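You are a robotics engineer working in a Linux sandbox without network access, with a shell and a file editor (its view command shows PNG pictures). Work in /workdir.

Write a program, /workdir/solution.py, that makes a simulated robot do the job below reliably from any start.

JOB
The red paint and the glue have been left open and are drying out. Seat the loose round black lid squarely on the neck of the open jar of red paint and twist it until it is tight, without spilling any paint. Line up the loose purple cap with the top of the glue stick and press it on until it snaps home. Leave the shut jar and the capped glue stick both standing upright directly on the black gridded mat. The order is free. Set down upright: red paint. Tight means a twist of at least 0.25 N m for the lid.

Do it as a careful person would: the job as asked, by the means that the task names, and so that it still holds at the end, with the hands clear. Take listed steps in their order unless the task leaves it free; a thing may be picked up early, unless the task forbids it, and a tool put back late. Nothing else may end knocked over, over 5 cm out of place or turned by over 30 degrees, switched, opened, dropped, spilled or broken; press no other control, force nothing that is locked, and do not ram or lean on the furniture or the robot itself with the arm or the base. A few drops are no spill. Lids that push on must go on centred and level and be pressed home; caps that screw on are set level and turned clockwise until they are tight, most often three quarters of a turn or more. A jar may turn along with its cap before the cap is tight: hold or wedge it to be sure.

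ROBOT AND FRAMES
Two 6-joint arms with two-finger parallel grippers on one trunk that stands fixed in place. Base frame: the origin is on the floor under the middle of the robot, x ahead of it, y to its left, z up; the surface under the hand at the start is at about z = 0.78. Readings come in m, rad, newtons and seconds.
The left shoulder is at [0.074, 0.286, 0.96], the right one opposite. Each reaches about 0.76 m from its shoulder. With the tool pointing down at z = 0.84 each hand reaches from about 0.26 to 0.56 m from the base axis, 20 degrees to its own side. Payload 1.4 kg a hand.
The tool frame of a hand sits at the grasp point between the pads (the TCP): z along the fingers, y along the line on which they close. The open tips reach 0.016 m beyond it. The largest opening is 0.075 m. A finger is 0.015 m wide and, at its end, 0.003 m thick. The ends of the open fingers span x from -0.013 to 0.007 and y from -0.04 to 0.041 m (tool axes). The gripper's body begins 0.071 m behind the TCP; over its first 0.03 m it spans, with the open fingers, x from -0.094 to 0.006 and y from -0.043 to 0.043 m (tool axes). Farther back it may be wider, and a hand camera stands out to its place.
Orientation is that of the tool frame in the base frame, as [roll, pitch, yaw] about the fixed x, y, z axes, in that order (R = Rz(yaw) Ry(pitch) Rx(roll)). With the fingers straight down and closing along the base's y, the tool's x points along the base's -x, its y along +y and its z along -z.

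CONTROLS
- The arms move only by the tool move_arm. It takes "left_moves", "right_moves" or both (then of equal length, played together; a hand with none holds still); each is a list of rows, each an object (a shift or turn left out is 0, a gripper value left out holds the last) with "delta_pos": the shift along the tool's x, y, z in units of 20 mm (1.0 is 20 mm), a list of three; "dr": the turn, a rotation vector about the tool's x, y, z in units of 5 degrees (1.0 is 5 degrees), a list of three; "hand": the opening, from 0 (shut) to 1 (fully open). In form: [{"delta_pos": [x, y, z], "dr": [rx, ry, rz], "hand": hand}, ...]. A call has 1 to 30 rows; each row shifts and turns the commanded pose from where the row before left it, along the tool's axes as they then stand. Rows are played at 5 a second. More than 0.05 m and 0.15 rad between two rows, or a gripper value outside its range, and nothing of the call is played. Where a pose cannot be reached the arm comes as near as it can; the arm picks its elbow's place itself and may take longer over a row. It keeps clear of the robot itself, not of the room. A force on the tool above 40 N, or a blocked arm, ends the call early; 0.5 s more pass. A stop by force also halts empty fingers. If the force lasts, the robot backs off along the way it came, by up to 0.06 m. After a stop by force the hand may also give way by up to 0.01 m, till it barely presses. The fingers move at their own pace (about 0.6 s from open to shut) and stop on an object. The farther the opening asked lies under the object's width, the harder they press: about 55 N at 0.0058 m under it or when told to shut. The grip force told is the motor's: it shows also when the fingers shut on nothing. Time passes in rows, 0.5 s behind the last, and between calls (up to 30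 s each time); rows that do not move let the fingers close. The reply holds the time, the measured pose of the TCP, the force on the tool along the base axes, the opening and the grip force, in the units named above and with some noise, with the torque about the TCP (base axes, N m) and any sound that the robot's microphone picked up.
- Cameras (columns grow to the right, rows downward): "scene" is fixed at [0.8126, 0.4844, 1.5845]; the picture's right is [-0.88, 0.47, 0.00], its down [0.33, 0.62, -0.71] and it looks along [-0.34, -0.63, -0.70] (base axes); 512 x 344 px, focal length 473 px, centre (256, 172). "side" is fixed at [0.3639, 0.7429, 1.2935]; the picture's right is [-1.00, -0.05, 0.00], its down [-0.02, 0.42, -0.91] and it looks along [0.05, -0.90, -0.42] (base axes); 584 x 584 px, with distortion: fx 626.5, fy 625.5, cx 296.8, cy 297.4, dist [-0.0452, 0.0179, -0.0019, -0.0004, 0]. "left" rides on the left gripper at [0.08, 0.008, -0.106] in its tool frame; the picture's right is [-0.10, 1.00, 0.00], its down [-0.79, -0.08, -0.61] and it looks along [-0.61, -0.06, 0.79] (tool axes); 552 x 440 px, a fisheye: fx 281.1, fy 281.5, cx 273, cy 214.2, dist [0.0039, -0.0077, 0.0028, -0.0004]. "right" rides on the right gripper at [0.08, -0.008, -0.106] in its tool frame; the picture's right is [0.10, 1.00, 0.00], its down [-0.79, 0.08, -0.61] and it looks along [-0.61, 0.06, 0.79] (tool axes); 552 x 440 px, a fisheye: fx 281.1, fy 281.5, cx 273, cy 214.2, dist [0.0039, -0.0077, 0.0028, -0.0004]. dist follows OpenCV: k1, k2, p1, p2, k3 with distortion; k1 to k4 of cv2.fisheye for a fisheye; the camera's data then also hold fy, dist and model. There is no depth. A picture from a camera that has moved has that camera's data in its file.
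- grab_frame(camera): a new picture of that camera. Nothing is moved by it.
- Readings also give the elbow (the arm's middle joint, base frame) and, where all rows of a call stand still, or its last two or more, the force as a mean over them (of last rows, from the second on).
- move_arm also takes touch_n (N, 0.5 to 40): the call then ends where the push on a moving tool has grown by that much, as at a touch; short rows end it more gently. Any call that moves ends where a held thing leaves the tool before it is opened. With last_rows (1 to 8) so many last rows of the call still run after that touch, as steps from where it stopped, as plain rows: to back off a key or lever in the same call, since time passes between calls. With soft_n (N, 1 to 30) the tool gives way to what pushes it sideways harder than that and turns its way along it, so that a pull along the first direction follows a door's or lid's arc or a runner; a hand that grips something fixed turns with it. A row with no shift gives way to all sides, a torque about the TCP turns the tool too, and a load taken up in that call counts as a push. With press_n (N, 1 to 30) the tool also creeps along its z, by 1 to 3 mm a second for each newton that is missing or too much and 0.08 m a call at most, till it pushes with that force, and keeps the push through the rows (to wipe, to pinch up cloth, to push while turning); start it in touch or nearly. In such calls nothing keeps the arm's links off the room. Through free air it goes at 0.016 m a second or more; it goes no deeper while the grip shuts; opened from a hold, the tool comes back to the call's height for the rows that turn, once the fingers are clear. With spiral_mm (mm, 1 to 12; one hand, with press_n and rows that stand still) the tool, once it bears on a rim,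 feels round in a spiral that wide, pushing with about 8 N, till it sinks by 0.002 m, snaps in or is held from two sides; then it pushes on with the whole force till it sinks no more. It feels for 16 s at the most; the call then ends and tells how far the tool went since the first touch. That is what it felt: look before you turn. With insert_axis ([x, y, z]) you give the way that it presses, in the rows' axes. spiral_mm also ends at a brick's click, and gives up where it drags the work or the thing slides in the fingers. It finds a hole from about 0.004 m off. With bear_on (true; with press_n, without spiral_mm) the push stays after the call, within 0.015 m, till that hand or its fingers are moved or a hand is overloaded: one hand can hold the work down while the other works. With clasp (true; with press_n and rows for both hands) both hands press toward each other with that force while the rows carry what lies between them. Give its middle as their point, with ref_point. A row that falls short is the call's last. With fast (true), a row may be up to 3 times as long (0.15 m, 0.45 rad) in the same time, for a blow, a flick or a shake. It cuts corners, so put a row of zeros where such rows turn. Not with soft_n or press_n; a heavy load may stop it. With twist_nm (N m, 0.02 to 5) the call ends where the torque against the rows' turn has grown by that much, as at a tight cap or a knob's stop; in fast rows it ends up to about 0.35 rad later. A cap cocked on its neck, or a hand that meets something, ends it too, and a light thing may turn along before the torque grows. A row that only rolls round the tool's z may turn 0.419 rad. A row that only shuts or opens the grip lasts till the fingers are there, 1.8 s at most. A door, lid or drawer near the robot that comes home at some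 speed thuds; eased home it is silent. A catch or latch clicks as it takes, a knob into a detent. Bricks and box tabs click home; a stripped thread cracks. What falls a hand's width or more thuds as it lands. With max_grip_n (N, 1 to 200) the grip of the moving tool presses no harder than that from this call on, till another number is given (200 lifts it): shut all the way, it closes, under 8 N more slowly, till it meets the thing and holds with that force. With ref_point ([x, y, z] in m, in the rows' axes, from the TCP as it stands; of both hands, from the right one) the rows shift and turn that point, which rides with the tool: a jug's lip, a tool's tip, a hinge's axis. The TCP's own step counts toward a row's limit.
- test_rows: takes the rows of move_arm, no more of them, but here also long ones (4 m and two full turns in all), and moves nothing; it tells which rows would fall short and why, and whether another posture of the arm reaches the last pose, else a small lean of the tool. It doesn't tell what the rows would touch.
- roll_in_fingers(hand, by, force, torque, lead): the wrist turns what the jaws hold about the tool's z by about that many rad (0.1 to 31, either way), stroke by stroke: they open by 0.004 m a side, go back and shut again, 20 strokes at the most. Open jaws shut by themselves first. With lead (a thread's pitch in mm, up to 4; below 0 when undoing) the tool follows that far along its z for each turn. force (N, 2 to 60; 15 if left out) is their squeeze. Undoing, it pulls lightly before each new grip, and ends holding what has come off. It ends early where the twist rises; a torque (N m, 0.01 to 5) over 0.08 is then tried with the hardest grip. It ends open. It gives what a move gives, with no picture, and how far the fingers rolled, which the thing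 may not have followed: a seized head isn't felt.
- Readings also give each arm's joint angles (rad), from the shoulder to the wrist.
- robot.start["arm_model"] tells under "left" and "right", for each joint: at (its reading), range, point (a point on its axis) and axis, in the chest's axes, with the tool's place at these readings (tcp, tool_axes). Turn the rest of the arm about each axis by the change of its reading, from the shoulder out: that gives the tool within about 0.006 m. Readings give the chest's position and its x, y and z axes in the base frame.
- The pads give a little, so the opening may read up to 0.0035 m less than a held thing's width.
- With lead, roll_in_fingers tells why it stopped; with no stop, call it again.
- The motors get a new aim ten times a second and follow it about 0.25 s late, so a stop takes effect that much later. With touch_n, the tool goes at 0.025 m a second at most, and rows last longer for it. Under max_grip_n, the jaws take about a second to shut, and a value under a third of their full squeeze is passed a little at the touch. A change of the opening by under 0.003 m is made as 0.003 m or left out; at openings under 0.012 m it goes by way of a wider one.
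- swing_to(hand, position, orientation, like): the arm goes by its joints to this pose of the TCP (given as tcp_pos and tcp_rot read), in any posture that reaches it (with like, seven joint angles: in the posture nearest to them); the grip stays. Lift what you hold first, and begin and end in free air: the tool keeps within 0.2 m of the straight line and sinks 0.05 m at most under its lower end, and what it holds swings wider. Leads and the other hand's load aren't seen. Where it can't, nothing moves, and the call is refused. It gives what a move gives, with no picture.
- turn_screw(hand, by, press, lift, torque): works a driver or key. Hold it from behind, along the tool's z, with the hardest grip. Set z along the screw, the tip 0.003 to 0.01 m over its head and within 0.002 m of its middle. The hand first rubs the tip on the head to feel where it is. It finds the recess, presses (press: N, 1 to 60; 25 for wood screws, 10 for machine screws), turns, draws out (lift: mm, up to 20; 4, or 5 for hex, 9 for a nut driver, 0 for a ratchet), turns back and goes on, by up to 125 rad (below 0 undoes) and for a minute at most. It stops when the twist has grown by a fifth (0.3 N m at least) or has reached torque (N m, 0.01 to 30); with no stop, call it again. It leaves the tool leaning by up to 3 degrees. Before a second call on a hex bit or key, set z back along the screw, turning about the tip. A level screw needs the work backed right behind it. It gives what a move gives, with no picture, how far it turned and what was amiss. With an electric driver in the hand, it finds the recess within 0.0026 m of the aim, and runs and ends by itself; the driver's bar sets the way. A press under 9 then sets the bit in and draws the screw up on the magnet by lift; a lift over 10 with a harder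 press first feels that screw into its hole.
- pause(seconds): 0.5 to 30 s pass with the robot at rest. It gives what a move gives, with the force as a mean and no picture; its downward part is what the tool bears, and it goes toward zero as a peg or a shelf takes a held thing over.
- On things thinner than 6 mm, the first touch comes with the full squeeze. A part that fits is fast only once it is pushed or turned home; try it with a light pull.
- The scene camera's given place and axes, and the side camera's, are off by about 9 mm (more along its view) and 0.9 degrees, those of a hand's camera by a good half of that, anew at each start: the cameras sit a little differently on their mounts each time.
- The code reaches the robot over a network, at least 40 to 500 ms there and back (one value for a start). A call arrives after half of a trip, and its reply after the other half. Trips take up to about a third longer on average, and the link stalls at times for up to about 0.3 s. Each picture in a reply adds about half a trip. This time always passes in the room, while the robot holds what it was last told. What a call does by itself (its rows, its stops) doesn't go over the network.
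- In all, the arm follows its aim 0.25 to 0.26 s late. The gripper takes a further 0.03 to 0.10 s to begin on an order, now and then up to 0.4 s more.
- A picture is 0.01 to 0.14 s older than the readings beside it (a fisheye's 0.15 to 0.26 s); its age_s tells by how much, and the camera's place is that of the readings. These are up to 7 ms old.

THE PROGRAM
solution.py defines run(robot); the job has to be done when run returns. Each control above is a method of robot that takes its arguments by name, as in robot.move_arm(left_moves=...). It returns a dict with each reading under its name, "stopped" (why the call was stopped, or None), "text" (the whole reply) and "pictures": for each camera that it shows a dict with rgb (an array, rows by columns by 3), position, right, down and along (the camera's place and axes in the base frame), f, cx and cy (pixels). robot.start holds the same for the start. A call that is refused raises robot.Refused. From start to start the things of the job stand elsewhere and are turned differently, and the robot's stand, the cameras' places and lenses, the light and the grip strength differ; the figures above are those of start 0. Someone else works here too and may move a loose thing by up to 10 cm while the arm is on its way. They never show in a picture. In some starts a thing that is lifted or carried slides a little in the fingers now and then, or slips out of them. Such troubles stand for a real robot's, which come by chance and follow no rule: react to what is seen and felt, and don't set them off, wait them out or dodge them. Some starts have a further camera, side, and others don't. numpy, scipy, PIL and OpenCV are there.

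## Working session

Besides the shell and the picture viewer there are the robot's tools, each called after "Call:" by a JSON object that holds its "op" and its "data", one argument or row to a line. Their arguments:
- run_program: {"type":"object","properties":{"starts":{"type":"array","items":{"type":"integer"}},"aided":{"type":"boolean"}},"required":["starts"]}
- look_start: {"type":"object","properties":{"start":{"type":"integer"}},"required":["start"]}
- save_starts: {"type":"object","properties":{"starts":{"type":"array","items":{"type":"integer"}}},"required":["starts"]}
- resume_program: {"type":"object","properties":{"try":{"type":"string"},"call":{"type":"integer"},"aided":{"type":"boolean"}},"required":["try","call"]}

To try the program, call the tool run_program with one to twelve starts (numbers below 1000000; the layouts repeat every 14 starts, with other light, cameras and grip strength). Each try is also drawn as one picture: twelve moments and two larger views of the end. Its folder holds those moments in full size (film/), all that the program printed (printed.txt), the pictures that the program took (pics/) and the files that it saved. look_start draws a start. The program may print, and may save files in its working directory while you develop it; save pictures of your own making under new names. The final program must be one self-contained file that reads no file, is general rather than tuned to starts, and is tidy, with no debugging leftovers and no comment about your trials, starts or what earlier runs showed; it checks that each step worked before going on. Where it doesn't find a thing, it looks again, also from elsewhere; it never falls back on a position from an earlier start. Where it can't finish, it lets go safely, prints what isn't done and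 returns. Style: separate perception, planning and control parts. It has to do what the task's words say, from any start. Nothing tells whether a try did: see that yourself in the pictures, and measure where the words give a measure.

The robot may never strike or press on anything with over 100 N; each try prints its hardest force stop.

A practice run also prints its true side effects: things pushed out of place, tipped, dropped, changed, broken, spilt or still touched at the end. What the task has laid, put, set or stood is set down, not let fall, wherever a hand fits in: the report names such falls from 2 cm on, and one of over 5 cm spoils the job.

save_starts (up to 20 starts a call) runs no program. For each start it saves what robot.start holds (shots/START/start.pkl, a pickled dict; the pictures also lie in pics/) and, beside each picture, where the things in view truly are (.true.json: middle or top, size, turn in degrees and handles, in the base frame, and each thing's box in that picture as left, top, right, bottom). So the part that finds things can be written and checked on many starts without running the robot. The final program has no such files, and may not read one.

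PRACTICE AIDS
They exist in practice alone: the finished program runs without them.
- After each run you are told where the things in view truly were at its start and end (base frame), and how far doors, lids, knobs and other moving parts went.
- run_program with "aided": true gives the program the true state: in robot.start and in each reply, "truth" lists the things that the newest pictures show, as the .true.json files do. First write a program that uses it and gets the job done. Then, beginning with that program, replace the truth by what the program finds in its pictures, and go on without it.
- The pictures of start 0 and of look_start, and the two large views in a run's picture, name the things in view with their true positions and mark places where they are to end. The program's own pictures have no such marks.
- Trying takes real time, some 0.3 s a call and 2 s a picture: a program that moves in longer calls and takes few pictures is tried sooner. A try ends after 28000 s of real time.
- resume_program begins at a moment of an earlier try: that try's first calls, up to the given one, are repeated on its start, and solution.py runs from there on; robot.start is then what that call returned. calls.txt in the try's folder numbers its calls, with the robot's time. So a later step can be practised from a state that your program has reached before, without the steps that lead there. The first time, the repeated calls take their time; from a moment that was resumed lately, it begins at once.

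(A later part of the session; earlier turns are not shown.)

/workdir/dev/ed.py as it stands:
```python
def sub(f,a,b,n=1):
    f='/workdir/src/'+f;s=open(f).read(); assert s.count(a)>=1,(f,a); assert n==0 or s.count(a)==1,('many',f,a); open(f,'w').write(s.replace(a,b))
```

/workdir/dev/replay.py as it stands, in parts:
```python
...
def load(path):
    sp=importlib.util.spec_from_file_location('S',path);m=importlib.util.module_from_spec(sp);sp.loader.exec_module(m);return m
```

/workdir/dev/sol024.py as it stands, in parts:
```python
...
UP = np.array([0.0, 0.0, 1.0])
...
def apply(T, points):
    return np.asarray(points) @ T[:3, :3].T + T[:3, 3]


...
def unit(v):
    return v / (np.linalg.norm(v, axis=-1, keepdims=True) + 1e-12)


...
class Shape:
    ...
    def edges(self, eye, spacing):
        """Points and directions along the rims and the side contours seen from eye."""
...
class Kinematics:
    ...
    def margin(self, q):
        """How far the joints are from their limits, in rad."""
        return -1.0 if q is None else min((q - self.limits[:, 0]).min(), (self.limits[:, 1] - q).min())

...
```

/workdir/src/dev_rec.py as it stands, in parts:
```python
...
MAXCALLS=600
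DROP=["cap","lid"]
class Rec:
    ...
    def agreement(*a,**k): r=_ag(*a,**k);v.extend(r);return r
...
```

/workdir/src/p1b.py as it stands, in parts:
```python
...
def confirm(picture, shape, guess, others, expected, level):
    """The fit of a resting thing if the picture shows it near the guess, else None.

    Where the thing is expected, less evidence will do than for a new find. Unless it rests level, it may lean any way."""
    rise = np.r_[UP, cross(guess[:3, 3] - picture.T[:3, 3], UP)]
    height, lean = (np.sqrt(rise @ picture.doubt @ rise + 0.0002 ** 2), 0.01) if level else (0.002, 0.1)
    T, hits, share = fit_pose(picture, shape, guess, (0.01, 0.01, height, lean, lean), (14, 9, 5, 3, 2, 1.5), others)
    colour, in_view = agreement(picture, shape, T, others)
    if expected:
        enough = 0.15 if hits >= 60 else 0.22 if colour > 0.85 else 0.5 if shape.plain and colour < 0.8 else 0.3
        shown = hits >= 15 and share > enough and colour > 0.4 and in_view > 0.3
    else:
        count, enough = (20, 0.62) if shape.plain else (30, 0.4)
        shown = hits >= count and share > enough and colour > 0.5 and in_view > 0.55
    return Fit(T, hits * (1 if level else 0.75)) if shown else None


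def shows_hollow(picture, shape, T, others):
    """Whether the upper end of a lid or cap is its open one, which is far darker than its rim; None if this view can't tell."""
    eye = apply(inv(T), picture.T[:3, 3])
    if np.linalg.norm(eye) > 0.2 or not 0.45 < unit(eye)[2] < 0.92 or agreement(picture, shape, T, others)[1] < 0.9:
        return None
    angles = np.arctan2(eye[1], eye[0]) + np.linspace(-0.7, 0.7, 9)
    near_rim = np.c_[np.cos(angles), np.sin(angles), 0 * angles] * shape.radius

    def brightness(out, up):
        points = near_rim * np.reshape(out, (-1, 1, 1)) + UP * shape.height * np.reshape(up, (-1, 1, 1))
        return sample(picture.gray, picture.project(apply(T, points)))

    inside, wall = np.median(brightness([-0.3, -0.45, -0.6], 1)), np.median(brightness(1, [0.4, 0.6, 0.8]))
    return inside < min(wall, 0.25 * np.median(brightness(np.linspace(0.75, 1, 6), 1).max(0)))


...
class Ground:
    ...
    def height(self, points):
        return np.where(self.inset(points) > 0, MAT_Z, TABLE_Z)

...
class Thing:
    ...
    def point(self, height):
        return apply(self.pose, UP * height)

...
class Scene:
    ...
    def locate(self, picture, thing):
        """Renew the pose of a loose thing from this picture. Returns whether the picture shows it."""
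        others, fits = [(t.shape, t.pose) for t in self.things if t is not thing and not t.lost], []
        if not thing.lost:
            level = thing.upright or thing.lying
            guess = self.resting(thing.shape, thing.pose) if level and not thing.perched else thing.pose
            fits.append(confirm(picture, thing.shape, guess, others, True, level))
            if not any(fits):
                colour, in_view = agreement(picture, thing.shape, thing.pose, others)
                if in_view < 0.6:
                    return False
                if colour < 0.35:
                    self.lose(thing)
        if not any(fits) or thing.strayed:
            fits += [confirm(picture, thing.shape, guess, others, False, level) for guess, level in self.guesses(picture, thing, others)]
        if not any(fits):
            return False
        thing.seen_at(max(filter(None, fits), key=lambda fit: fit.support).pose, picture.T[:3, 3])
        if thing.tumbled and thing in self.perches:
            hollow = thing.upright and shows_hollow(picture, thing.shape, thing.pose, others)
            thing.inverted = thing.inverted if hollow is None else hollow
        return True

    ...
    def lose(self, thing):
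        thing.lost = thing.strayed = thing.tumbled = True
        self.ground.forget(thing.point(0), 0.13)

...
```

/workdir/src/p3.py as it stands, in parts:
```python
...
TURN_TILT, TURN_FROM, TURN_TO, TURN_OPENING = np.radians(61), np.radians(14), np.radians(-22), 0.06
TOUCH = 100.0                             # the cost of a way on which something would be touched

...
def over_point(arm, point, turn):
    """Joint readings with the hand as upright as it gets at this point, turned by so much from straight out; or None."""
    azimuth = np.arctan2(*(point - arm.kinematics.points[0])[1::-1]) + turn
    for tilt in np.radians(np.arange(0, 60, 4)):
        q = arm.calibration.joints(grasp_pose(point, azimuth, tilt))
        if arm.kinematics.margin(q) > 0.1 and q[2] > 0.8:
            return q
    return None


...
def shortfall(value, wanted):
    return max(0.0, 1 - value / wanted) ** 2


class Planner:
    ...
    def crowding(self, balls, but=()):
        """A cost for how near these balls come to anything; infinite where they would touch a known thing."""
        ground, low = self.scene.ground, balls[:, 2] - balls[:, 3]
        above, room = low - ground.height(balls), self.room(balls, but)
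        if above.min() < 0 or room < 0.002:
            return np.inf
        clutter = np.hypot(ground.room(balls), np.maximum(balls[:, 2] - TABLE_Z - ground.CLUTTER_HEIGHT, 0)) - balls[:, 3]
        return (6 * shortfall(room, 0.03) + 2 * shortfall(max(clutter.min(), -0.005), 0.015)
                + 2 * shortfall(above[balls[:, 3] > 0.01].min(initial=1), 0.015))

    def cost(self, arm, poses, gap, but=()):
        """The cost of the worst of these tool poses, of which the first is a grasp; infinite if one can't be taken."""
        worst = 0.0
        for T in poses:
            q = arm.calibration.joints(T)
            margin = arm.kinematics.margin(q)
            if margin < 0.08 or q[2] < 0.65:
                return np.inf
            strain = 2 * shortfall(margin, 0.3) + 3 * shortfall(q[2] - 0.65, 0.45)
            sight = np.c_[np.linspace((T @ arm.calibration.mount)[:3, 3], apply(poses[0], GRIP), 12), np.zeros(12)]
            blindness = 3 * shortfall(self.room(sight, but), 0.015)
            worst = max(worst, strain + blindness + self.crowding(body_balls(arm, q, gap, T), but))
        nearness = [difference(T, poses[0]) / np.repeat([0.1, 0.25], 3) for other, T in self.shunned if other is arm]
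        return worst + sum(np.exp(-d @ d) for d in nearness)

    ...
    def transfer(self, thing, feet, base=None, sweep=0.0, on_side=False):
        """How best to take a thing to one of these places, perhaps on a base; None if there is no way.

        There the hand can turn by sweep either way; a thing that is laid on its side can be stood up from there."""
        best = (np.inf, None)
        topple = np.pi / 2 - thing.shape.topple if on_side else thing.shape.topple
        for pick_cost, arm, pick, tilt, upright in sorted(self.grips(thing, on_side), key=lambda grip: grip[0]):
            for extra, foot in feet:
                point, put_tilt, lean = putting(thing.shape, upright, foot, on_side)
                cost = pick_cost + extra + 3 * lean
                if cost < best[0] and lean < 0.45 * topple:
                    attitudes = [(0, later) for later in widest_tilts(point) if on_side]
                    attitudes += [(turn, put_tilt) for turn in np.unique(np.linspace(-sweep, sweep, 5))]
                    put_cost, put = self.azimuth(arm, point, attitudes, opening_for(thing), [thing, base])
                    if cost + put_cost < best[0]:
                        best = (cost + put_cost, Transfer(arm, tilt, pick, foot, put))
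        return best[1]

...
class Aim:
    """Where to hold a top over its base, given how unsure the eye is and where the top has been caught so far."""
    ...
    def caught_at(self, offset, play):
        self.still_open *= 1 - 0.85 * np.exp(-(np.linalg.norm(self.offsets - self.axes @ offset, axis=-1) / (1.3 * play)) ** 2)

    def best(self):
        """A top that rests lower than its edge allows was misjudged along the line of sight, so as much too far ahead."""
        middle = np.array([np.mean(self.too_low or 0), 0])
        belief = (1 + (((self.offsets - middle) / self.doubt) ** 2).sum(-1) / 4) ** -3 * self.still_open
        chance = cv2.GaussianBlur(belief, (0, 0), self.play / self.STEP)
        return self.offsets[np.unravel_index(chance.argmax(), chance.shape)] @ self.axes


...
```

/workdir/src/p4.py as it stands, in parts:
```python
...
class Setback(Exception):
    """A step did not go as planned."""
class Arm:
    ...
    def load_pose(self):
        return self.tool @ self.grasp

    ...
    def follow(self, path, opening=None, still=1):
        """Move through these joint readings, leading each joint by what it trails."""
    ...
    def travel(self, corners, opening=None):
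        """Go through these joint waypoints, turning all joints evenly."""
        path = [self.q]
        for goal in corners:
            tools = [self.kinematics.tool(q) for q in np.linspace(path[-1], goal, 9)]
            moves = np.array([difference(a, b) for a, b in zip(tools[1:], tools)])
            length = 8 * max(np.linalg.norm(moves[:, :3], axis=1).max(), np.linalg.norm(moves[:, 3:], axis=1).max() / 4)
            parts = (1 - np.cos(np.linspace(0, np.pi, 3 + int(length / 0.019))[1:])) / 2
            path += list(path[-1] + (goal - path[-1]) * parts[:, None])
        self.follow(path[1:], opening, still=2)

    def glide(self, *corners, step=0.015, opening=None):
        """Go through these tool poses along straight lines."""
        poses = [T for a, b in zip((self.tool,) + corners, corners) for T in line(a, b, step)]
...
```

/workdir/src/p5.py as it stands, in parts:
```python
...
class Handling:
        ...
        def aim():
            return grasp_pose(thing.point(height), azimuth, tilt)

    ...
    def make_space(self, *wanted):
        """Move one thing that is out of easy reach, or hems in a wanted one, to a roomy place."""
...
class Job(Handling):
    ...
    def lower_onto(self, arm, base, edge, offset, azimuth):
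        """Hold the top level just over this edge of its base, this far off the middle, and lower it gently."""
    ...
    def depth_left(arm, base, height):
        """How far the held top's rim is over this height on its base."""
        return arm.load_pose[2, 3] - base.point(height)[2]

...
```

```bash
cd /workdir; sed -n 1,290p src/p5.py
```

```text
# ---------------------------------------------------------------- the job

CARRY_HEIGHT = 0.022
RUN_DOWN_PUSH, RUN_DOWN_SWEEP, RUN_DOWN_TURN = 28.0, np.radians(38), np.radians(300)
TWIST_AIM, TWIST_ENOUGH = 0.5, 0.38     # N m; well over what counts as tight, as the joints' friction blurs the reading


class Handling:
    """Looking for things, taking them and setting them down. Each action checks its outcome and raises Setback."""

    def __init__(self, arms, scene):
        self.arms, self.scene, self.planner = arms, scene, Planner(scene, arms)

    def go(self, arm, goal, opening=WIDEST):
        """Bring an empty hand to these joint readings by a clear way."""
        cost, way = (TOUCH, None) if arm.kinematics.margin(goal) < 0 else self.planner.route(arm, goal, max(opening, arm.gap))
        if cost >= TOUCH:
            raise Setback(f"the {arm.hand} hand has no clear way")
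        arm.travel(way, opening)

    def park(self, arm):
        rest = RAISED - [0.4, 0, 0, 0, 0, 0]
        if np.abs(arm.q - rest).max() > 0.1:
            arm.travel(self.planner.route(arm, rest, arm.gap)[1])

    def make_room_for(self, arm):
        self.park(next(other for other in self.arms if other is not arm))

    def look(self, arm):
        """Take a picture, and learn from it where the loose things are and how the held one sits. Returns those shown."""
        picture = arm.look(self.scene.mat)
        if arm.load:
            arm.load.pose = arm.load_pose
        shown = self.scene.update(picture)
        if arm.load:
            T = slid_to(picture, arm.load.shape, arm.load_pose, arm.aside, self.scene.known([arm.load]))
            if T is not None:
                arm.load.pose, arm.grasp = T, inv(arm.tool) @ T
        return shown

    def view(self, arm, x, y, height, turn):
        """Look from above this point of the table. Returns the things shown."""
        q = over_point(arm, np.array([x, y, TABLE_Z + height]), turn)
        if q is None:
            return []
        self.make_room_for(arm)
        self.go(arm, q)
        return self.look(arm)

    def view_of(self, thing):
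        """Look, with the nearer hand, at where the thing was last seen."""
        x, y, _ = thing.point(0)
        return self.view(self.arms[int(y < 0)], np.clip(x - 0.06, 0.27, 0.52), y, 0.16, 0)

    def calibrate(self):
        """Show each hand's camera the mat's grid from several sides."""
        edge, middle = self.scene.mat[0, 3] - MAT_HALF[0], self.scene.mat[1, 3]
        for arm in self.arms:
            for ahead, aside, height, turn in ((0.05, 0.13, 0.125, 0), (0.02, 0.03, 0.115, 0.4), (-0.04, 0.15, 0.12, -0.3),
                                               (-0.14, 0.1, 0.16, 0)):
                self.view(arm, edge + ahead, middle + arm.side * aside, height, arm.side * turn)

    def find(self, *things):
        """Look from one place after another until none of these things is lost."""
        for thing in things:
            if thing.lost and thing.pose is not None:
                self.view_of(thing)
        for arm in self.arms:
            for x, y, turn in ((0.33, 0.1, 0), (0.26, 0.05, 0.5), (0.45, 0.1, 0.3), (0.45, 0.3, -0.3), (0.3, 0.3, 0)):
                if any(thing.lost for thing in things):
                    self.view(arm, x, arm.side * y, 0.16, arm.side * turn)
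        for thing in things:
            if thing.lost:
                raise Setback(f"the {thing.name} is nowhere to be seen")

    def expect(self, arm, thing, leeway):
        """Look again at a thing that should be within leeway of where it was last seen."""
        before = thing.point(thing.grip_height)
        if thing not in self.look(arm):
            self.scene.lose(thing)
        if thing.lost or np.linalg.norm(thing.point(thing.grip_height) - before) > leeway:
            raise Setback(f"the {thing.name} is not where it was")

    def reach(self, arm, thing, height, azimuth, tilt, opening):
        """Bring the open fingers round a standing thing, steering by the hand's camera."""
        def aim():
            return grasp_pose(thing.point(height), azimuth, tilt)

        self.go(arm, arm.calibration.joints(stand_off(aim())), opening)
        self.expect(arm, thing, 0.018)
        if np.isinf(self.planner.crowding(body_balls(arm, arm.q, opening, aim()), self.scene.stack(thing))):
            raise Setback(f"something is in the way at the {thing.name}")
        arm.glide(raised(aim(), 0.003), step=0.008)
        self.centre_on(arm, thing, height, azimuth, tilt)

    def centre_on(self, arm, thing, height, azimuth, tilt):
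        self.expect(arm, thing, 0.009)
        if arm.settle(grasp_pose(thing.point(height), azimuth, tilt), 0.001) > 0.005:
            raise Setback(f"the {arm.hand} hand does not get round the {thing.name}")

    def close_on(self, arm, thing, width):
        arm.set_fingers(0.0)
        if not -0.005 < arm.gap - width < 0.003:
            raise Setback(f"the {arm.hand} fingers did not close on the {thing.name}")

    def take(self, arm, thing):
        self.close_on(arm, thing, thing.width)
        grasp = between_pads(inv(arm.tool) @ thing.pose)
        picture = arm.look(self.scene.mat)
        thing.pose = gripped_at(picture, thing.shape, arm.tool @ grasp, arm.aside, self.scene.known([thing]))
        arm.load, arm.grasp, thing.held, thing.strayed = thing, inv(arm.tool) @ thing.pose, True, False

    def release(self, arm):
        thing, arm.load = arm.load, None
        thing.pose, thing.held, thing.seen_from = arm.load_pose, False, np.inf
        arm.set_fingers(opening_for(thing))

    def withdraw(self, arm):
        arm.glide(stand_off(arm.tool), step=0.01)

    def grip(self, thing, plan):
        self.make_room_for(plan.arm)
        self.reach(plan.arm, thing, thing.grip_height, plan.pick, plan.tilt, opening_for(thing))
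        self.take(plan.arm, thing)

    def lift(self, arm):
        arm.glide(raised(arm.tool, CARRY_HEIGHT), step=0.008)
        self.look(arm)

    def bring(self, arm, foot, azimuth, on_side=False):
        way = self.planner.carry_way(arm, arm.carrying(foot, azimuth, on_side))
        if way is None:
            raise Setback(f"there is no clear way for the {arm.load.name}")
        arm.glide(*way)

    def set_down(self, arm, foot, azimuth, on_side):
        """Lower the held thing onto the ground at this point, let go and see that it stays."""
        thing = arm.load
        self.look(arm)
        T = arm.carrying(foot, azimuth, on_side)
        if self.planner.path_cost(arm, [arm.calibration.joints(raised(T, 0.009))], opening_for(thing), thing) >= TOUCH:
            raise Setback(f"the place for the {thing.name} is taken")
        arm.glide(raised(T, 0.005), step=0.005)
        arm.glide(raised(T, -0.003), step=0.002)
        if arm.tool[2, 3] > T[2, 3] + 0.002:
            arm.bear(3)
        self.release(arm)
        thing.pose = self.scene.resting(thing.shape, thing.pose)
        self.withdraw(arm)
        self.expect(arm, thing, 0.015)

    def move(self, thing, places, on_side=False):
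        """Stand or lay a thing, held already or not, at the best of these places."""
        plan = self.planner.transfer(thing, places, on_side=on_side)
        if plan is None:
            raise Setback(f"no hand can move the {thing.name}")
        thing.times_moved += 1
        if not thing.held:
            self.grip(thing, plan)
            self.lift(plan.arm)
            plan = self.planner.transfer(thing, places, on_side=on_side) or plan
        self.bring(plan.arm, np.r_[plan.foot[:2], TABLE_Z + CARRY_HEIGHT], plan.put, on_side)
        self.set_down(plan.arm, plan.foot, plan.put, on_side)

    def find_standing(self, *things):
        """Find these things, and bring any that has tumbled back onto its foot, a quarter turn at a time."""
        self.find(*things)
        for thing in things:
            places = self.planner.free_places(thing, False, (thing.point(0) + MIDDLE) / 2, 14)
            if thing.inverted and not thing.perched:
                self.move(thing, places, on_side=True)
                thing.pose, thing.inverted = thing.shape.end_for_end(thing.pose), False
            if thing.lying and self.planner.transfer(thing, places) is None:
                self.move(thing, places, on_side=True)
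            if not thing.upright and not thing.perched:
                self.move(thing, places)

    def make_space(self, *wanted):
        """Move one thing that is out of easy reach, or hems in a wanted one, to a roomy place."""
        def distance(a, b):
            return np.linalg.norm((a.point(0) - b.point(0))[:2])

        near = [t for t in self.scene.things if t not in wanted and not t.lost and any(distance(t, w) < 0.12 for w in wanted)]
        far_first = sorted(wanted, key=lambda t: -np.linalg.norm(t.point(0) - MIDDLE))
        for thing in sorted(near + far_first, key=lambda t: t.times_moved):
            places = [(cost, foot) for cost, foot in self.planner.free_places(thing, False, MIDDLE, 14)
                      if np.linalg.norm(foot - thing.point(0)) > 0.05]
            if self.planner.transfer(thing, places) is not None:
                return self.move(thing, places)

    def put_back(self, arm):
        """Get rid of the held thing without letting it fall."""
        thing, foot = arm.load, arm.load_pose[:3, 3]
        if foot[2] < self.scene.ground.height(foot) + 0.005:
            return self.release(arm)
        arm.glide(raised(arm.tool, 0.018 if foot[2] > TABLE_Z + 0.04 else 0.003), step=0.005)
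        self.look(arm)
        self.move(thing, self.planner.free_places(thing, False, foot, 14) + self.planner.free_places(thing, True, foot))

    def lay_down(self, arm):
        """Lower the held thing, right where it is, onto whatever is under it and let go."""
        thing = arm.load
        with contextlib.suppress(Setback):
            for _ in range(25):
                aim = arm.calibration.tool(arm.command)
                lower = arm.calibration.joints(raised(aim, -0.006))
                if lower is None or aim[2, 3] < arm.tool[2, 3] - 0.012:
                    break
                arm.play([lower] * 2)
            arm.relax()
        self.release(arm)
        self.scene.lose(thing)

    def clear_hands(self, with_care):
        """Whatever was going on, end with both hands empty and out of the way."""
        for arm in self.arms:
            if arm.load_gone:
                thing, arm.load = arm.load, None
                thing.pose, thing.held = self.scene.standing(arm.tool[:3, 3]), False
                self.scene.lose(thing)
        for arm in sorted(self.arms, key=lambda a: -a.tool[2, 3]):
            arm.relax()
            if arm.load:
                self.put_back(arm) if with_care else self.lay_down(arm)
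            if arm.tool[2, 3] < TABLE_Z + 0.12:
                arm.set_fingers(min(WIDEST, arm.gap + 0.012))
                arm.glide(stand_off(arm.tool), step=0.01)
        for arm in self.arms:
            self.park(arm)


class Job(Handling):
    """The steps of the job, and the order in which they are taken and taken up again."""

    def __init__(self, arms, scene):
        super().__init__(arms, scene)
        self.full_pushes, self.run_down_turn, self.tight = 0, 0.0, False

    def plan_mating(self, top, base, seat):
        self.find_standing(base, top)
        plan = self.planner.transfer(top, [(0, base.point(seat))], base)
        if plan is None:
            self.make_space(top, base)
            raise Setback(f"no hand could bring the {top.name} to the {base.name}")
        return plan

    def lower_onto(self, arm, base, edge, offset, azimuth):
        """Hold the top level just over this edge of its base, this far off the middle, and lower it gently."""
        def over():
            return arm.carrying(base.point(edge.height) + offset + UP * 0.0038, azimuth)

        arm.glide(over(), step=0.004)
        self.expect(arm, base, 0.008)
        if arm.settle(over(), 0.0003) > 0.003:
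            arm.settle(over(), 0.0003)
        arm.glide(raised(arm.tool, -self.depth_left(arm, base, base.shape.height - 0.009)), step=0.002)

    @staticmethod
    def depth_left(arm, base, height):
        """How far the held top's rim is over this height on its base."""
        return arm.load_pose[2, 3] - base.point(height)[2]

    def mate(self, top, base, seat, edges, push):
        """Put a top on its base and push it; where it is caught on an edge, try a little aside. Returns the arm."""
        plan = self.plan_mating(top, base, seat)
        arm, perched = plan.arm, top.perched
        self.grip(top, plan)
        if top.inverted:
            raise Setback(f"the {top.name} is upside down")
        if not perched:
            self.lift(arm)
            self.bring(arm, base.point(base.shape.height + 0.016), plan.put)
            self.expect(arm, base, 0.015)
            self.lower_onto(arm, base, edges[0], np.zeros(3), plan.put)
        aim = Aim(arm.aside, plan.tilt, edges[-1].play)
        for tries in range(12):
            offset = arm.load_pose[:3, 3] - base.point(edges[-1].height)
            if self.depth_left(arm, base, edges[0].height) > -0.0035:
                edge = edges[0]
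            elif push(arm, tries):
                return arm
            else:
                edge = edges[-1]
                aim.too_low.append(0.0006 - self.depth_left(arm, base, edge.height))
            aim.caught_at(offset, edge.play)
            self.lower_onto(arm, base, edge, aim.best(), plan.put)
        raise Setback(f"the {top.name} does not go onto the {base.name}")
```

```bash
cd /workdir; sed -n 291,520p src/p5.py
```

```text
    def push_cap(self, arm, tries):
        """Push the held cap harder and harder till it snaps. Returns False where it rests on the edge of the neck."""
        for force in (8, 13, 18, 24, 30):
            arm.bear(force)
            if arm.heard_snap:
                arm.bear(min(force + 3, 20))
                break
            caught = self.depth_left(arm, self.scene.stick, STICK_NECK.height) > -0.0025 - 0.00025 * force
            if caught and force >= (13 if tries < 5 else 18):
                arm.bear(0)
                return arm.heard_snap
        else:
            self.full_pushes += 1
        arm.bear(0)
        return True

    def cap_glue(self):
        stick, cap = self.scene.stick, self.scene.cap
        arm = self.mate(cap, stick, CAP_HOME, [GLUE_TOP, STICK_NECK], self.push_cap)
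        self.release(arm)
        self.note_snap()
        self.withdraw(arm)
        self.expect(arm, stick, 0.015)
        if not stick.closed:
            raise Setback("the cap did not snap")

    def note_snap(self):
        """The cap is home once it has been heard to snap, or has twice gone no deeper under the hardest push."""
        stick, cap = self.scene.stick, self.scene.cap
        if not stick.closed and (any(arm.heard_snap for arm in self.arms) or self.full_pushes > 1):
            self.scene.join(stick, cap, CAPPED_STICK)
            for arm in self.arms:
                if arm.load is cap:
                    arm.load, arm.grasp, stick.held = stick, arm.grasp @ pose(np.eye(3), -UP * CAP_HOME), True

    @staticmethod
    def push_lid(arm, _):
        arm.bear(8)
        arm.bear(0)
        return True

    def seat_lid(self):
        jar, lid = self.scene.jar, self.scene.lid
        arm = self.mate(lid, jar, LID_START, [JAR_RIM], self.push_lid)
        self.release(arm)
        self.withdraw(arm)
        if not self.scene.top_shows(arm.look(self.scene.mat), lid):
            self.scene.lose(lid)
            raise Setback("the lid does not sit on the jar")
        self.scene.join(jar, lid, lidded_jar(LID_START))

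    def run_down(self):
        """Turn the lid down its thread with one hand, pushing so that the table holds the jar."""
        jar = self.scene.jar
        self.find_standing(jar)
        plan = self.planner.transfer(jar, [(0, jar.point(0))], sweep=RUN_DOWN_SWEEP)
        if plan is None:
            raise Setback("no hand can turn the lid")
        arm, azimuth = plan.arm, plan.put + RUN_DOWN_SWEEP
        self.make_room_for(arm)
        self.reach(arm, jar, jar.grip_height, azimuth, plan.tilt, opening_for(jar))
        while True:
            self.take(arm, jar)
            arm.bear(RUN_DOWN_PUSH)
            start, centre = arm.tool, arm.load_pose[:3, 3]
            path = [arm.calibration.joints(turned(start, centre, -a)) for a in np.linspace(0, 2 * RUN_DOWN_SWEEP, 17)[1:]]
            arm.play([arm.loaded(q, centre, RUN_DOWN_PUSH, 0.15) for q in path if q is not None])
            self.run_down_turn += 2 * RUN_DOWN_SWEEP
            jar.shape = lidded_jar(np.interp(self.run_down_turn, [0, RUN_DOWN_TURN], [LID_START, LID_HOME]))
            arm.bear(0)
            self.release(arm)
            if self.run_down_turn >= RUN_DOWN_TURN:
                break
            again = grasp_pose(jar.point(jar.grip_height), azimuth, plan.tilt)
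            arm.glide(turned(again, jar.point(0), -RUN_DOWN_SWEEP), again, step=0.02)
            self.centre_on(arm, jar, jar.grip_height, azimuth, plan.tilt)
        self.withdraw(arm)
        self.expect(arm, jar, 0.015)

    def tighten(self):
        """One hand holds the jar's body while the other twists the lid until both feel it tight."""
        jar = self.scene.jar
        self.find_standing(jar)
        cost, plan = self.planner.two_hands(jar, jar.point(0))
        if cost > 3:
            places = [(extra + self.planner.two_hands(jar, foot)[0], foot)
                      for extra, foot in self.planner.free_places(jar, False, MIDDLE, 14)]
            if min((c for c, _ in places), default=np.inf) < cost - 0.5:
                self.move(jar, places)
                cost, plan = self.planner.two_hands(jar, jar.point(0))
        if plan is None:
            raise Setback("there is no room for both hands at the jar")
        holder, turner, azimuth = plan
        self.make_room_for(holder)
        self.reach(holder, jar, HOLD_HEIGHT, azimuth, HOLD_TILT, WIDEST)
        self.close_on(holder, jar, 2 * JAR.radius)
        self.reach(turner, jar, jar.grip_height, azimuth + TURN_FROM, TURN_TILT, TURN_OPENING)
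        for _ in range(14):
            self.close_on(turner, jar, jar.width)
            self.tight = self.twist(holder, turner, jar.point(jar.grip_height)) >= TWIST_ENOUGH
            turner.relax()
            turner.set_fingers(TURN_OPENING)
            if self.tight:
                break
            turner.glide(grasp_pose(jar.point(jar.grip_height), azimuth + TURN_FROM, TURN_TILT))
            self.centre_on(turner, jar, jar.grip_height, azimuth + TURN_FROM, TURN_TILT)
        self.withdraw(turner)
        self.park(turner)
        holder.set_fingers(WIDEST)
        self.withdraw(holder)
        self.expect(holder, jar, 0.015)
        if not self.tight:
            raise Setback("the lid does not get tight")

    def twist(self, holder, turner, centre):
        """One clockwise stroke of the turning hand. Returns the highest twist that the two hands felt."""
        start, offset, peak = turner.tool, turner.command - turner.q, 0.0
        for angle in np.linspace(0, TURN_TO - TURN_FROM, 13)[1:]:
            q = turner.calibration.joints(turned(start, centre, angle))
            if q is None:
                break
            turner.play([q + offset] * 2)
            holder.take_in(turner.reply)
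            peak = max(peak, (turner.twist_felt(centre) - holder.twist_felt(centre)) / 2)
            if peak >= TWIST_AIM:
                break
        return peak

    def on_mat(self, thing):
        """Whether the thing has been set down well within the mat's rim and has stayed there."""
        return not (thing.lost or thing.strayed) and self.scene.ground.inset(thing.point(0)) > thing.shape.radius + 0.026

    def put_on_mat(self, thing):
        self.find_standing(thing)
        self.move(thing, self.planner.free_places(thing, True, thing.point(0)))

    def glue_steps(self):
        """What is still to be done about the glue, each with the step that does it."""
        stick = self.scene.stick
        steps = [(stick.closed, "press the cap onto the glue stick", self.cap_glue),
                 (self.on_mat(stick), "stand the glue stick on the mat", lambda: self.put_on_mat(stick))]
        return [(text, step) for done, text, step in steps if not done]

    def paint_steps(self):
        """What is still to be done about the paint, each with the step that does it."""
        jar = self.scene.jar
        steps = [(jar.closed, "seat the lid on the jar", self.seat_lid),
                 (self.tight or self.run_down_turn >= RUN_DOWN_TURN, "run the lid down", self.run_down),
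                 (self.tight, "twist the lid tight", self.tighten),
                 (self.on_mat(jar), "stand the jar on the mat", lambda: self.put_on_mat(jar))]
        return [(text, step) for done, text, step in steps if not done]

    def inspect(self):
        """See once more that what was stood on the mat is still there, and leave the hands clear."""
        for thing in (self.scene.jar, self.scene.stick):
            if self.on_mat(thing) and thing not in self.view_of(thing):
                self.scene.lose(thing)
        for arm in self.arms:
            self.park(arm)

    def attempt(self, step):
        """Take a step; after a setback, clear the hands. Returns whether the step went well."""
        try:
            if any(arm.load for arm in self.arms):
                raise Setback("a hand is still full")
            step()
            return True
        except Setback as setback:
            print(f"Setback: {setback}.")
            self.planner.shun()
        for tries in range(6):
            try:
                self.note_snap()
                self.clear_hands(with_care=tries < 3)
                break
            except Setback as setback:
                print(f"Setback while clearing the hands: {setback}.")
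        return False

    def run(self):
        """Work through the job. Returns what is left undone."""
        self.attempt(self.calibrate)
        for _ in range(3):
            for steps in (self.glue_steps, self.paint_steps):
                setbacks = 0
                for _ in range(10):
                    if steps() and setbacks < 3:
                        setbacks += not self.attempt(steps()[0][1])
            self.attempt(self.inspect)
            undone = [text for text, _ in self.glue_steps() + self.paint_steps()]
            if not undone:
                break
        return undone


def get_bearings(robot, arms):
    """Find the mat, and how each camera sits on its hand, with the hands high over the table. Returns the mat's pose."""
    mat = find_mat([Picture(data) for data in robot.start["pictures"].values()])
    for x, y, turn in ((0.26, 0.26, 0), (0.27, 0.16, 0.35), (0.3, 0.34, -0.35), (0.24, 0.2, -0.5), (0.36, 0.2, 0.6)):
        for arm in arms:
            q = over_point(arm, np.array([x, arm.side * y, TABLE_Z + 0.17]), arm.side * turn)
            if q is not None and (mat is None or not arm.mount_known):
                arm.travel([q], WIDEST)
                arm.find_mount()
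        if mat is None:
            scene_picture = Picture(robot.grab_frame(camera="scene")["pictures"]["scene"])
            mat = find_mat([scene_picture] + [arm.finger_pictures[-1] for arm in arms])
    if mat is None:
        raise Setback("the mat is nowhere to be seen")
    return mat


def run(robot):
    arms = [Arm(robot, hand) for hand in ("left", "right")]
    try:
        undone = Job(arms, Scene(get_bearings(robot, arms))).run()
    except Setback as setback:
        undone = [f"the whole job, as {setback}"]
    print("Not done: " + "; ".join(undone) + "." if undone else "Done: jar and glue stick are shut and stand on the mat.")
```

```bash
cd /workdir; cat dev/ed.py; echo ----; cat dev/t_hol.py; echo ----; cat dev/rp.py; echo ---; cat dev/fast.py; echo ---; cat dev/show.sh; cat mk.sh; ls runs | tail -20; df -h /workdir | tail -1
```

```text
def sub(f,a,b,n=1):
    f='/workdir/src/'+f;s=open(f).read(); assert s.count(a)>=1,(f,a); assert n==0 or s.count(a)==1,('many',f,a); open(f,'w').write(s.replace(a,b))
----
import sys;sys.path.insert(0,'/workdir/dev')
from t_conf import *
def stat(S,p,shape,T):
    eye=S.apply(S.inv(T),p.T[:3,3]);a=np.arctan2(eye[1],eye[0])+np.linspace(-.7,.7,9)
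    way=np.c_[np.cos(a),np.sin(a),0*a]*shape.radius;top=S.UP*shape.height
    g=lambda pts:S.sample(p.gray,p.project(S.apply(T,pts)))
    inner=np.median(g(top-way*np.array([.3,.45,.6])[:,None,None]));mid=np.median(g(top+way*np.array([-.2,0,.3])[:,None,None]))
    wall=np.median(g(way+top*np.array([.4,.6,.8])[:,None,None]))
    rim=np.median(g(top+way*np.linspace(.75,1.0,6)[:,None,None]).max(0))
    return inner,mid,wall,rim
def work2(run):
    S=load('/workdir/solution.py');out=[]
    for o in looks(S,run):
        p=o['picture'];p.doubt=np.diag([.0002**2]*3+[.001**2]*3)*(1 if o['locked'] else 9)
        for n,shape,T,held,lost,sh in o['things']:
            t=truthpos(S,o,n)
            if n not in('cap','lid') or held or t is None or 1<t[1]<179 or t[0][2]>.805 or not sh: continue
            others=[(s,TT) for nn,s,TT,h,l,_ in o['things'] if nn!=n and not l]
            d=p.T[:3,3]-T[:3,3];D=np.linalg.norm(d)
            out.append((n,t[1]>90,D,(d[2]-shape.height)/D,S.agreement(p,shape,T,others)[1])+stat(S,p,shape,T)+(run,o['n']))
    return out
if __name__=='__main__':
    runs=[r.split('/')[-2] for r in glob.glob('/workdir/runs/02[1-9]*/looks.pkl')]
    out=sum(Pool().map(work2,runs),[]);pickle.dump(out,open('/tmp/hol.pkl','wb'))
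    for n in('cap','lid'):
      for inv in(False,True):
        for lo,hi in((0,.2),(.2,.32)):
            x=np.array([o[2:9] for o in out if o[0]==n and o[1]==inv and lo<o[2]<hi and o[3]>.4 and o[4]>.9])
            if len(x): print(n,inv,hi,len(x),'in/wall',np.percentile(x[:,3]/x[:,5],[0,5,50,95,100]).round(2),'in/rim',np.percentile(x[:,3]/x[:,6],[0,5,50,95,100]).round(2),'mid/rim',np.percentile(x[:,4]/x[:,6],[0,5,50,95,100]).round(2))
----
"""replay a run with a given solution file up to a call; returns module, job"""
import sys,io,contextlib
sys.path.insert(0,'/workdir/dev')
from replay import *
import cv2
def replay(run,sol,stop=None,quiet=True,hook=None):
    S=load(sol);J=[]
    f=S.Job.__init__
    def init(s,*a): f(s,*a);J.append(s)
    S.Job.__init__=init
    if hook: hook(S,J)
    r=Fake('/workdir/runs/'+run,stop)
    try:
        with contextlib.redirect_stdout(io.StringIO() if quiet else sys.stdout): S.run(r)
    except Done: pass
    return S,J[0],r
def overlay(S,picture,items,zoom=3,half=90,centre=None,edges=True):
    uv0=picture.project(items[0][1][:3,3]+[0,0,items[0][0].height/2]) if centre is None else np.array(centre)
    x0,y0=int(np.clip(uv0[0]-half,0,picture.gray.shape[1]-2*half)),int(np.clip(uv0[1]-half,0,picture.gray.shape[0]-2*half))
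    im=(255*(picture.rgb/255)**.6).astype(np.uint8)[y0:y0+2*half,x0:x0+2*half,::-1]
    im=cv2.resize(im,None,fx=zoom,fy=zoom,interpolation=cv2.INTER_CUBIC)
    for k,(shape,T) in enumerate(items):
        pts=shape.edges(S.apply(S.inv(T),picture.T[:3,3]),0.0015)[0]
        for u in picture.project(S.apply(T,pts)):
            cv2.circle(im,(int((u[0]-x0+.5)*zoom),int((u[1]-y0+.5)*zoom)),1,[(0,255,0),(0,255,255),(255,255,0),(255,0,255)][k],-1)
    return im
---
"""camera poses of all looks of a run without the scene work, cached"""
import sys;sys.path.insert(0,'/workdir/dev')
from cache import *
import cache as C
def cache_to(run,sol,stop):
    f=C.replay
    C.replay=lambda run,sol,hook:f(run,sol,stop,hook=hook)
    C.cache(run,sol);C.replay=f
if __name__=='__main__':
    from multiprocessing import Pool
    Pool(2).starmap(cache_to,[(a.split(':')[0],sys.argv[1],int(a.split(':')[1])) for a in sys.argv[2:]])
---
#!/bin/sh
# show.sh run from to thing : log lines with only that thing's looks
sed -n "$2,$3p" runs/$1/dev.txt | python3 -c "
import sys
for l in sys.stdin:
    l=l.rstrip()
    if l.startswith('  look'):
        p=l.split(' | ');l=' | '.join(p[:1]+[x for x in p[1:] if x.startswith('$4')])
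    if ' find ' in l or 'clear_hands' in l or ' lift ' in l: continue
    print(l[:150])"
#!/bin/sh
cd /workdir/src; cat p1.py p1b.py p2.py p3.py p4.py p5.py $@ > ../solution.py; cd ..; python3 -c "import solution"
021_start9
022_start16
022_start19
022_start20
022_start21
022_start22
022_start23
022_start24
022_start9
023_start25
023_start26
023_start27
023_start28
023_start29
023_start30
024_start25
024_start26
024_start29
024_start30
025_start0
/dev/vda        252G  6.6G   75G   9% /
```

```bash
cd /workdir; python3 dev/t_hol.py 2>&1 | tail -12; python3 - <<'E'
import pickle,numpy as np
out=pickle.load(open('/tmp/hol.pkl','rb'))
print(len(out))
for n in ('cap','lid'):
  for slo,shi in ((0.1,.2),(.2,.3),(.3,.45),(.45,.92),(.92,1.01)):
    for lo,hi in ((0,.2),(.2,.32)):
      s=''
      for inv in (False,True):
        x=np.array([o[2:9] for o in out if o[0]==n and o[1]==inv and lo<o[2]<hi and slo<o[3]<shi and o[4]>.9])
        if len(x):
            h=(x[:,3]<np.minimum(x[:,5],.25*x[:,6]))
            s+=' inv=%d n=%d hollow=%d minratio %.2f max %.2f;'%(inv,len(x),h.sum(),(x[:,3]/x[:,6]).min(),(x[:,3]/x[:,6]).max())
      if s: print(n,slo,shi,hi,s)
E
```

```text
cap False 0.2 42 in/wall [0.71 0.77 1.63 2.47 2.54] in/rim [0.35 0.37 0.76 1.08 1.1 ] mid/rim [0.41 0.42 0.77 1.05 1.06]
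cap False 0.32 52 in/wall [0.78 0.9  1.94 2.52 2.72] in/rim [0.66 0.77 0.95 1.02 1.04] mid/rim [0.68 0.77 0.96 1.02 1.03]
cap True 0.2 13 in/wall [0.12 0.12 0.18 0.52 0.77] in/rim [0.05 0.08 0.13 0.24 0.26] mid/rim [0.06 0.06 0.11 0.17 0.2 ]
cap True 0.32 16 in/wall [0.07 0.08 0.15 0.19 0.2 ] in/rim [0.02 0.02 0.08 0.14 0.15] mid/rim [0.01 0.01 0.06 0.11 0.12]
lid False 0.2 58 in/wall [1.28 1.54 3.33 7.79 9.51] in/rim [0.37 0.55 0.8  0.93 0.97] mid/rim [0.42 0.54 0.81 0.93 0.99]
lid False 0.32 56 in/wall [0.58 0.64 2.34 5.18 8.58] in/rim [0.45 0.59 0.87 0.99 1.04] mid/rim [0.48 0.61 0.88 0.97 1.01]
lid True 0.2 11 in/wall [0.2  0.21 0.65 1.34 1.38] in/rim [0.06 0.07 0.52 1.17 1.18] mid/rim [0.18 0.28 0.6  1.3  1.32]
lid True 0.32 3 in/wall [0.26 0.33 0.96 1.18 1.2 ] in/rim [0.07 0.11 0.54 0.65 0.67] mid/rim [0.16 0.23 0.81 0.84 0.84]
619
cap 0.1 0.2 0.2  inv=1 n=2 hollow=2 minratio 0.03 max 0.06;
cap 0.2 0.3 0.2  inv=0 n=3 hollow=0 minratio 1.31 max 1.53; inv=1 n=10 hollow=8 minratio 0.01 max 0.30;
cap 0.2 0.3 0.32  inv=1 n=1 hollow=0 minratio 0.78 max 0.78;
cap 0.3 0.45 0.2  inv=0 n=9 hollow=0 minratio 0.43 max 1.10; inv=1 n=2 hollow=1 minratio 0.13 max 0.26;
cap 0.3 0.45 0.32  inv=1 n=2 hollow=1 minratio 0.03 max 0.94;
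cap 0.45 0.92 0.2  inv=0 n=37 hollow=0 minratio 0.35 max 1.00; inv=1 n=11 hollow=11 minratio 0.05 max 0.22;
cap 0.45 0.92 0.32  inv=0 n=52 hollow=0 minratio 0.66 max 1.04; inv=1 n=15 hollow=15 minratio 0.02 max 0.15;
lid 0.3 0.45 0.2  inv=0 n=1 hollow=0 minratio 1.13 max 1.13;
lid 0.3 0.45 0.32  inv=0 n=2 hollow=0 minratio 0.97 max 1.04;
lid 0.45 0.92 0.2  inv=0 n=58 hollow=0 minratio 0.37 max 0.97; inv=1 n=7 hollow=3 minratio 0.06 max 0.54;
lid 0.45 0.92 0.32  inv=0 n=46 hollow=0 minratio 0.75 max 1.03; inv=1 n=3 hollow=1 minratio 0.07 max 0.67;
lid 0.92 1.01 0.2  inv=1 n=4 hollow=0 minratio 0.66 max 1.18;
lid 0.92 1.01 0.32  inv=0 n=8 hollow=0 minratio 0.45 max 0.94;
```

```bash
cd /workdir; python3 - <<'E'
import sys;sys.path.insert(0,'dev')
from ed import sub
sub('p1b.py','''        enough = 0.15 if hits >= 60 else 0.22 if colour > 0.85 else 0.5 if shape.plain and colour < 0.8 else 0.3
        shown = hits >= 15 and share > enough and colour > 0.4 and in_view > 0.3
''','''        shown = hits >= 15 and in_view > 0.3 and share + 0.3 * colour + 0.005 * hits > 0.7
''')
sub('p1b.py','''    """Whether the upper end of a lid or cap is its open one, which is far darker than its rim; None if this view can't tell."""
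    eye = apply(inv(T), picture.T[:3, 3])
    if np.linalg.norm(eye) > 0.2 or not 0.45 < unit(eye)[2] < 0.92 or agreement(picture, shape, T, others)[1] < 0.9:
        return None
''','''    """Whether the picture shows that the upper end of a lid or cap is its open one, which is far darker than its rim."""
    eye = apply(inv(T), picture.T[:3, 3]) - UP * shape.height
    if np.linalg.norm(eye) > 0.32 or unit(eye)[2] < 0.2 or agreement(picture, shape, T, others)[1] < 0.9:
        return False
''')
sub('p1b.py','''        if thing.tumbled and thing in self.perches:
            hollow = thing.upright and shows_hollow(picture, thing.shape, thing.pose, others)
            thing.inverted = thing.inverted if hollow is None else hollow
''','''        if thing.tumbled and thing in self.perches:
            thing.inverted = thing.upright and (thing.inverted or shows_hollow(picture, thing.shape, thing.pose, others))
''')
sub('p1b.py','''        thing.lost = thing.strayed = thing.tumbled = True
''','''        thing.lost, thing.strayed, thing.tumbled, thing.inverted = True, True, True, False
''')
sub('p3.py','''TOUCH = 100.0 ''','''PLINTH = np.array([0.16, 0.84])           # x and z of the front upper edge of what the robot's trunk stands on
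ELBOW_RANGE = (0.65, 2.55)                # between a stretched arm and a hand too near the trunk
TOUCH = 100.0 ''')
sub('p3.py','''        if arm.kinematics.margin(q) > 0.1 and q[2] > 0.8:''','''        if arm.kinematics.margin(q) > 0.1 and ELBOW_RANGE[0] + 0.15 < q[2] < ELBOW_RANGE[1]:''')
sub('p3.py','''        above, room = low - ground.height(balls), self.room(balls, but)
''','''        plinth = np.linalg.norm(np.maximum(balls[:, [0, 2]] - PLINTH, 0), axis=1) - balls[:, 3]
        above, room = low - ground.height(balls), min(self.room(balls, but), plinth.min() - 0.02)
''')
sub('p3.py','''            if margin < 0.08 or q[2] < 0.65:
                return np.inf
            strain = 2 * shortfall(margin, 0.3) + 3 * shortfall(q[2] - 0.65, 0.45)''','''            if margin < 0.08 or not ELBOW_RANGE[0] < q[2] < ELBOW_RANGE[1]:
                return np.inf
            strain = 2 * shortfall(margin, 0.3) + 3 * shortfall(q[2] - ELBOW_RANGE[0], 0.45)''')
sub('p3.py','cost = pick_cost + extra + 3 * lean\n','cost = pick_cost + extra + 3 * lean / topple\n')
sub('p4.py','''        self.follow(path[1:], opening, still=2)
''','''        self.follow(path[1:], opening, still=2)
        if np.abs(self.command - self.q).max() > 0.035:     # the robot has changed the aim to keep clear of itself
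            self.command = self.q.copy()
''')
sub('p5.py','''        if plan is None:
            raise Setback(f"no hand can move the {thing.name}")
''','''        if plan is None:
            raise self.cramped(f"no hand could move the {thing.name}", thing)
''')
sub('p5.py','''    def put_back(self, arm):''','''    def cramped(self, trouble, *things):
        """Make space for the next try, if the hands are free. Returns the setback that ends this one."""
        if not any(arm.load for arm in self.arms):
            self.make_space(*things)
        return Setback(trouble)

    def put_back(self, arm):''')
sub('p5.py','''            self.make_space(top, base)
            raise Setback(f"no hand could bring the {top.name} to the {base.name}")''','''            raise self.cramped(f"no hand could bring the {top.name} to the {base.name}", top, base)''')
sub('p5.py','''raise Setback("no hand can turn the lid")''','''raise self.cramped("no hand could turn the lid", jar)''')
sub('p5.py','''raise Setback("there is no room for both hands at the jar")''','''raise self.cramped("there was no room for both hands at the jar", jar)''')
sub('p5.py','''        aim = Aim(arm.aside, plan.tilt, edges[-1].play)
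        for tries in range(12):
            offset = arm.load_pose[:3, 3] - base.point(edges[-1].height)
            if self.depth_left(arm, base, edges[0].height) > -0.0035:
                edge = edges[0]
            elif push(arm, tries):
                return arm
            else:
                edge = edges[-1]
                aim.too_low.append(0.0006 - self.depth_left(arm, base, edge.height))
            aim.caught_at(offset, edge.play)
            self.lower_onto(arm, base, edge, aim.best(), plan.put)
''','''        aim, offset = Aim(arm.aside, plan.tilt, edges[-1].play), np.zeros(3)
        for tries in range(12):
            if self.depth_left(arm, base, edges[0].height) > -0.0035:
                edge = edges[0]
                if top.tumbled and tries > 4 and not aim.too_low:
                    top.inverted = True
                    break
            else:
                edge, offset = edges[-1], arm.load_pose[:3, 3] - base.point(edges[-1].height)
                if push(arm, tries):
                    return arm
                aim.too_low.append(0.0006 - self.depth_left(arm, base, edge.height))
            aim.caught_at(offset, edge.play)
            offset = aim.best()
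            self.lower_onto(arm, base, edge, offset, plan.put)
''')
E
./mk.sh dev_rec.py; grep -n "eye" src/p1b.py | head -20
```

```text
24:    eye = apply(inv(T), picture.T[:3, 3]) - UP * shape.height
25:    if np.linalg.norm(eye) > 0.32 or unit(eye)[2] < 0.2 or agreement(picture, shape, T, others)[1] < 0.9:
27:    angles = np.arctan2(eye[1], eye[0]) + np.linspace(-0.7, 0.7, 9)
118:    def seen_at(self, T, eye):
120:        distance = np.linalg.norm(T[:3, 3] - eye)
172:        return pose(np.eye(3), [point[0], point[1], float(self.ground.height(point))])
208:            perch = base.pose @ pose(np.eye(3), UP * height)
211:            lying = [pose(rot(UP * a) @ rot([0, np.pi / 2, 0]), place + UP * shape.radius) @ pose(np.eye(3), -UP * PURPLE_MIDDLE[shape])
234:        seat = base.pose @ pose(np.eye(3), UP * height)
```

```bash
cd /workdir; python3 - <<'E'
import sys;sys.path.insert(0,'dev')
from ed import sub
sub('p1b.py','''            thing.inverted = thing.upright and (thing.inverted or shows_hollow(picture, thing.shape, thing.pose, others))
''','''            hollow = thing.upright and shows_hollow(picture, thing.shape, thing.pose, others)
            thing.inverted = hollow or thing.inverted and not thing.lying
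''')
sub('dev_rec.py','DROP=["cap","lid"]','DROP=["cap"]')
E
./mk.sh dev_rec.py; cp solution.py dev/sol026.py
```

```text
(no output)
```

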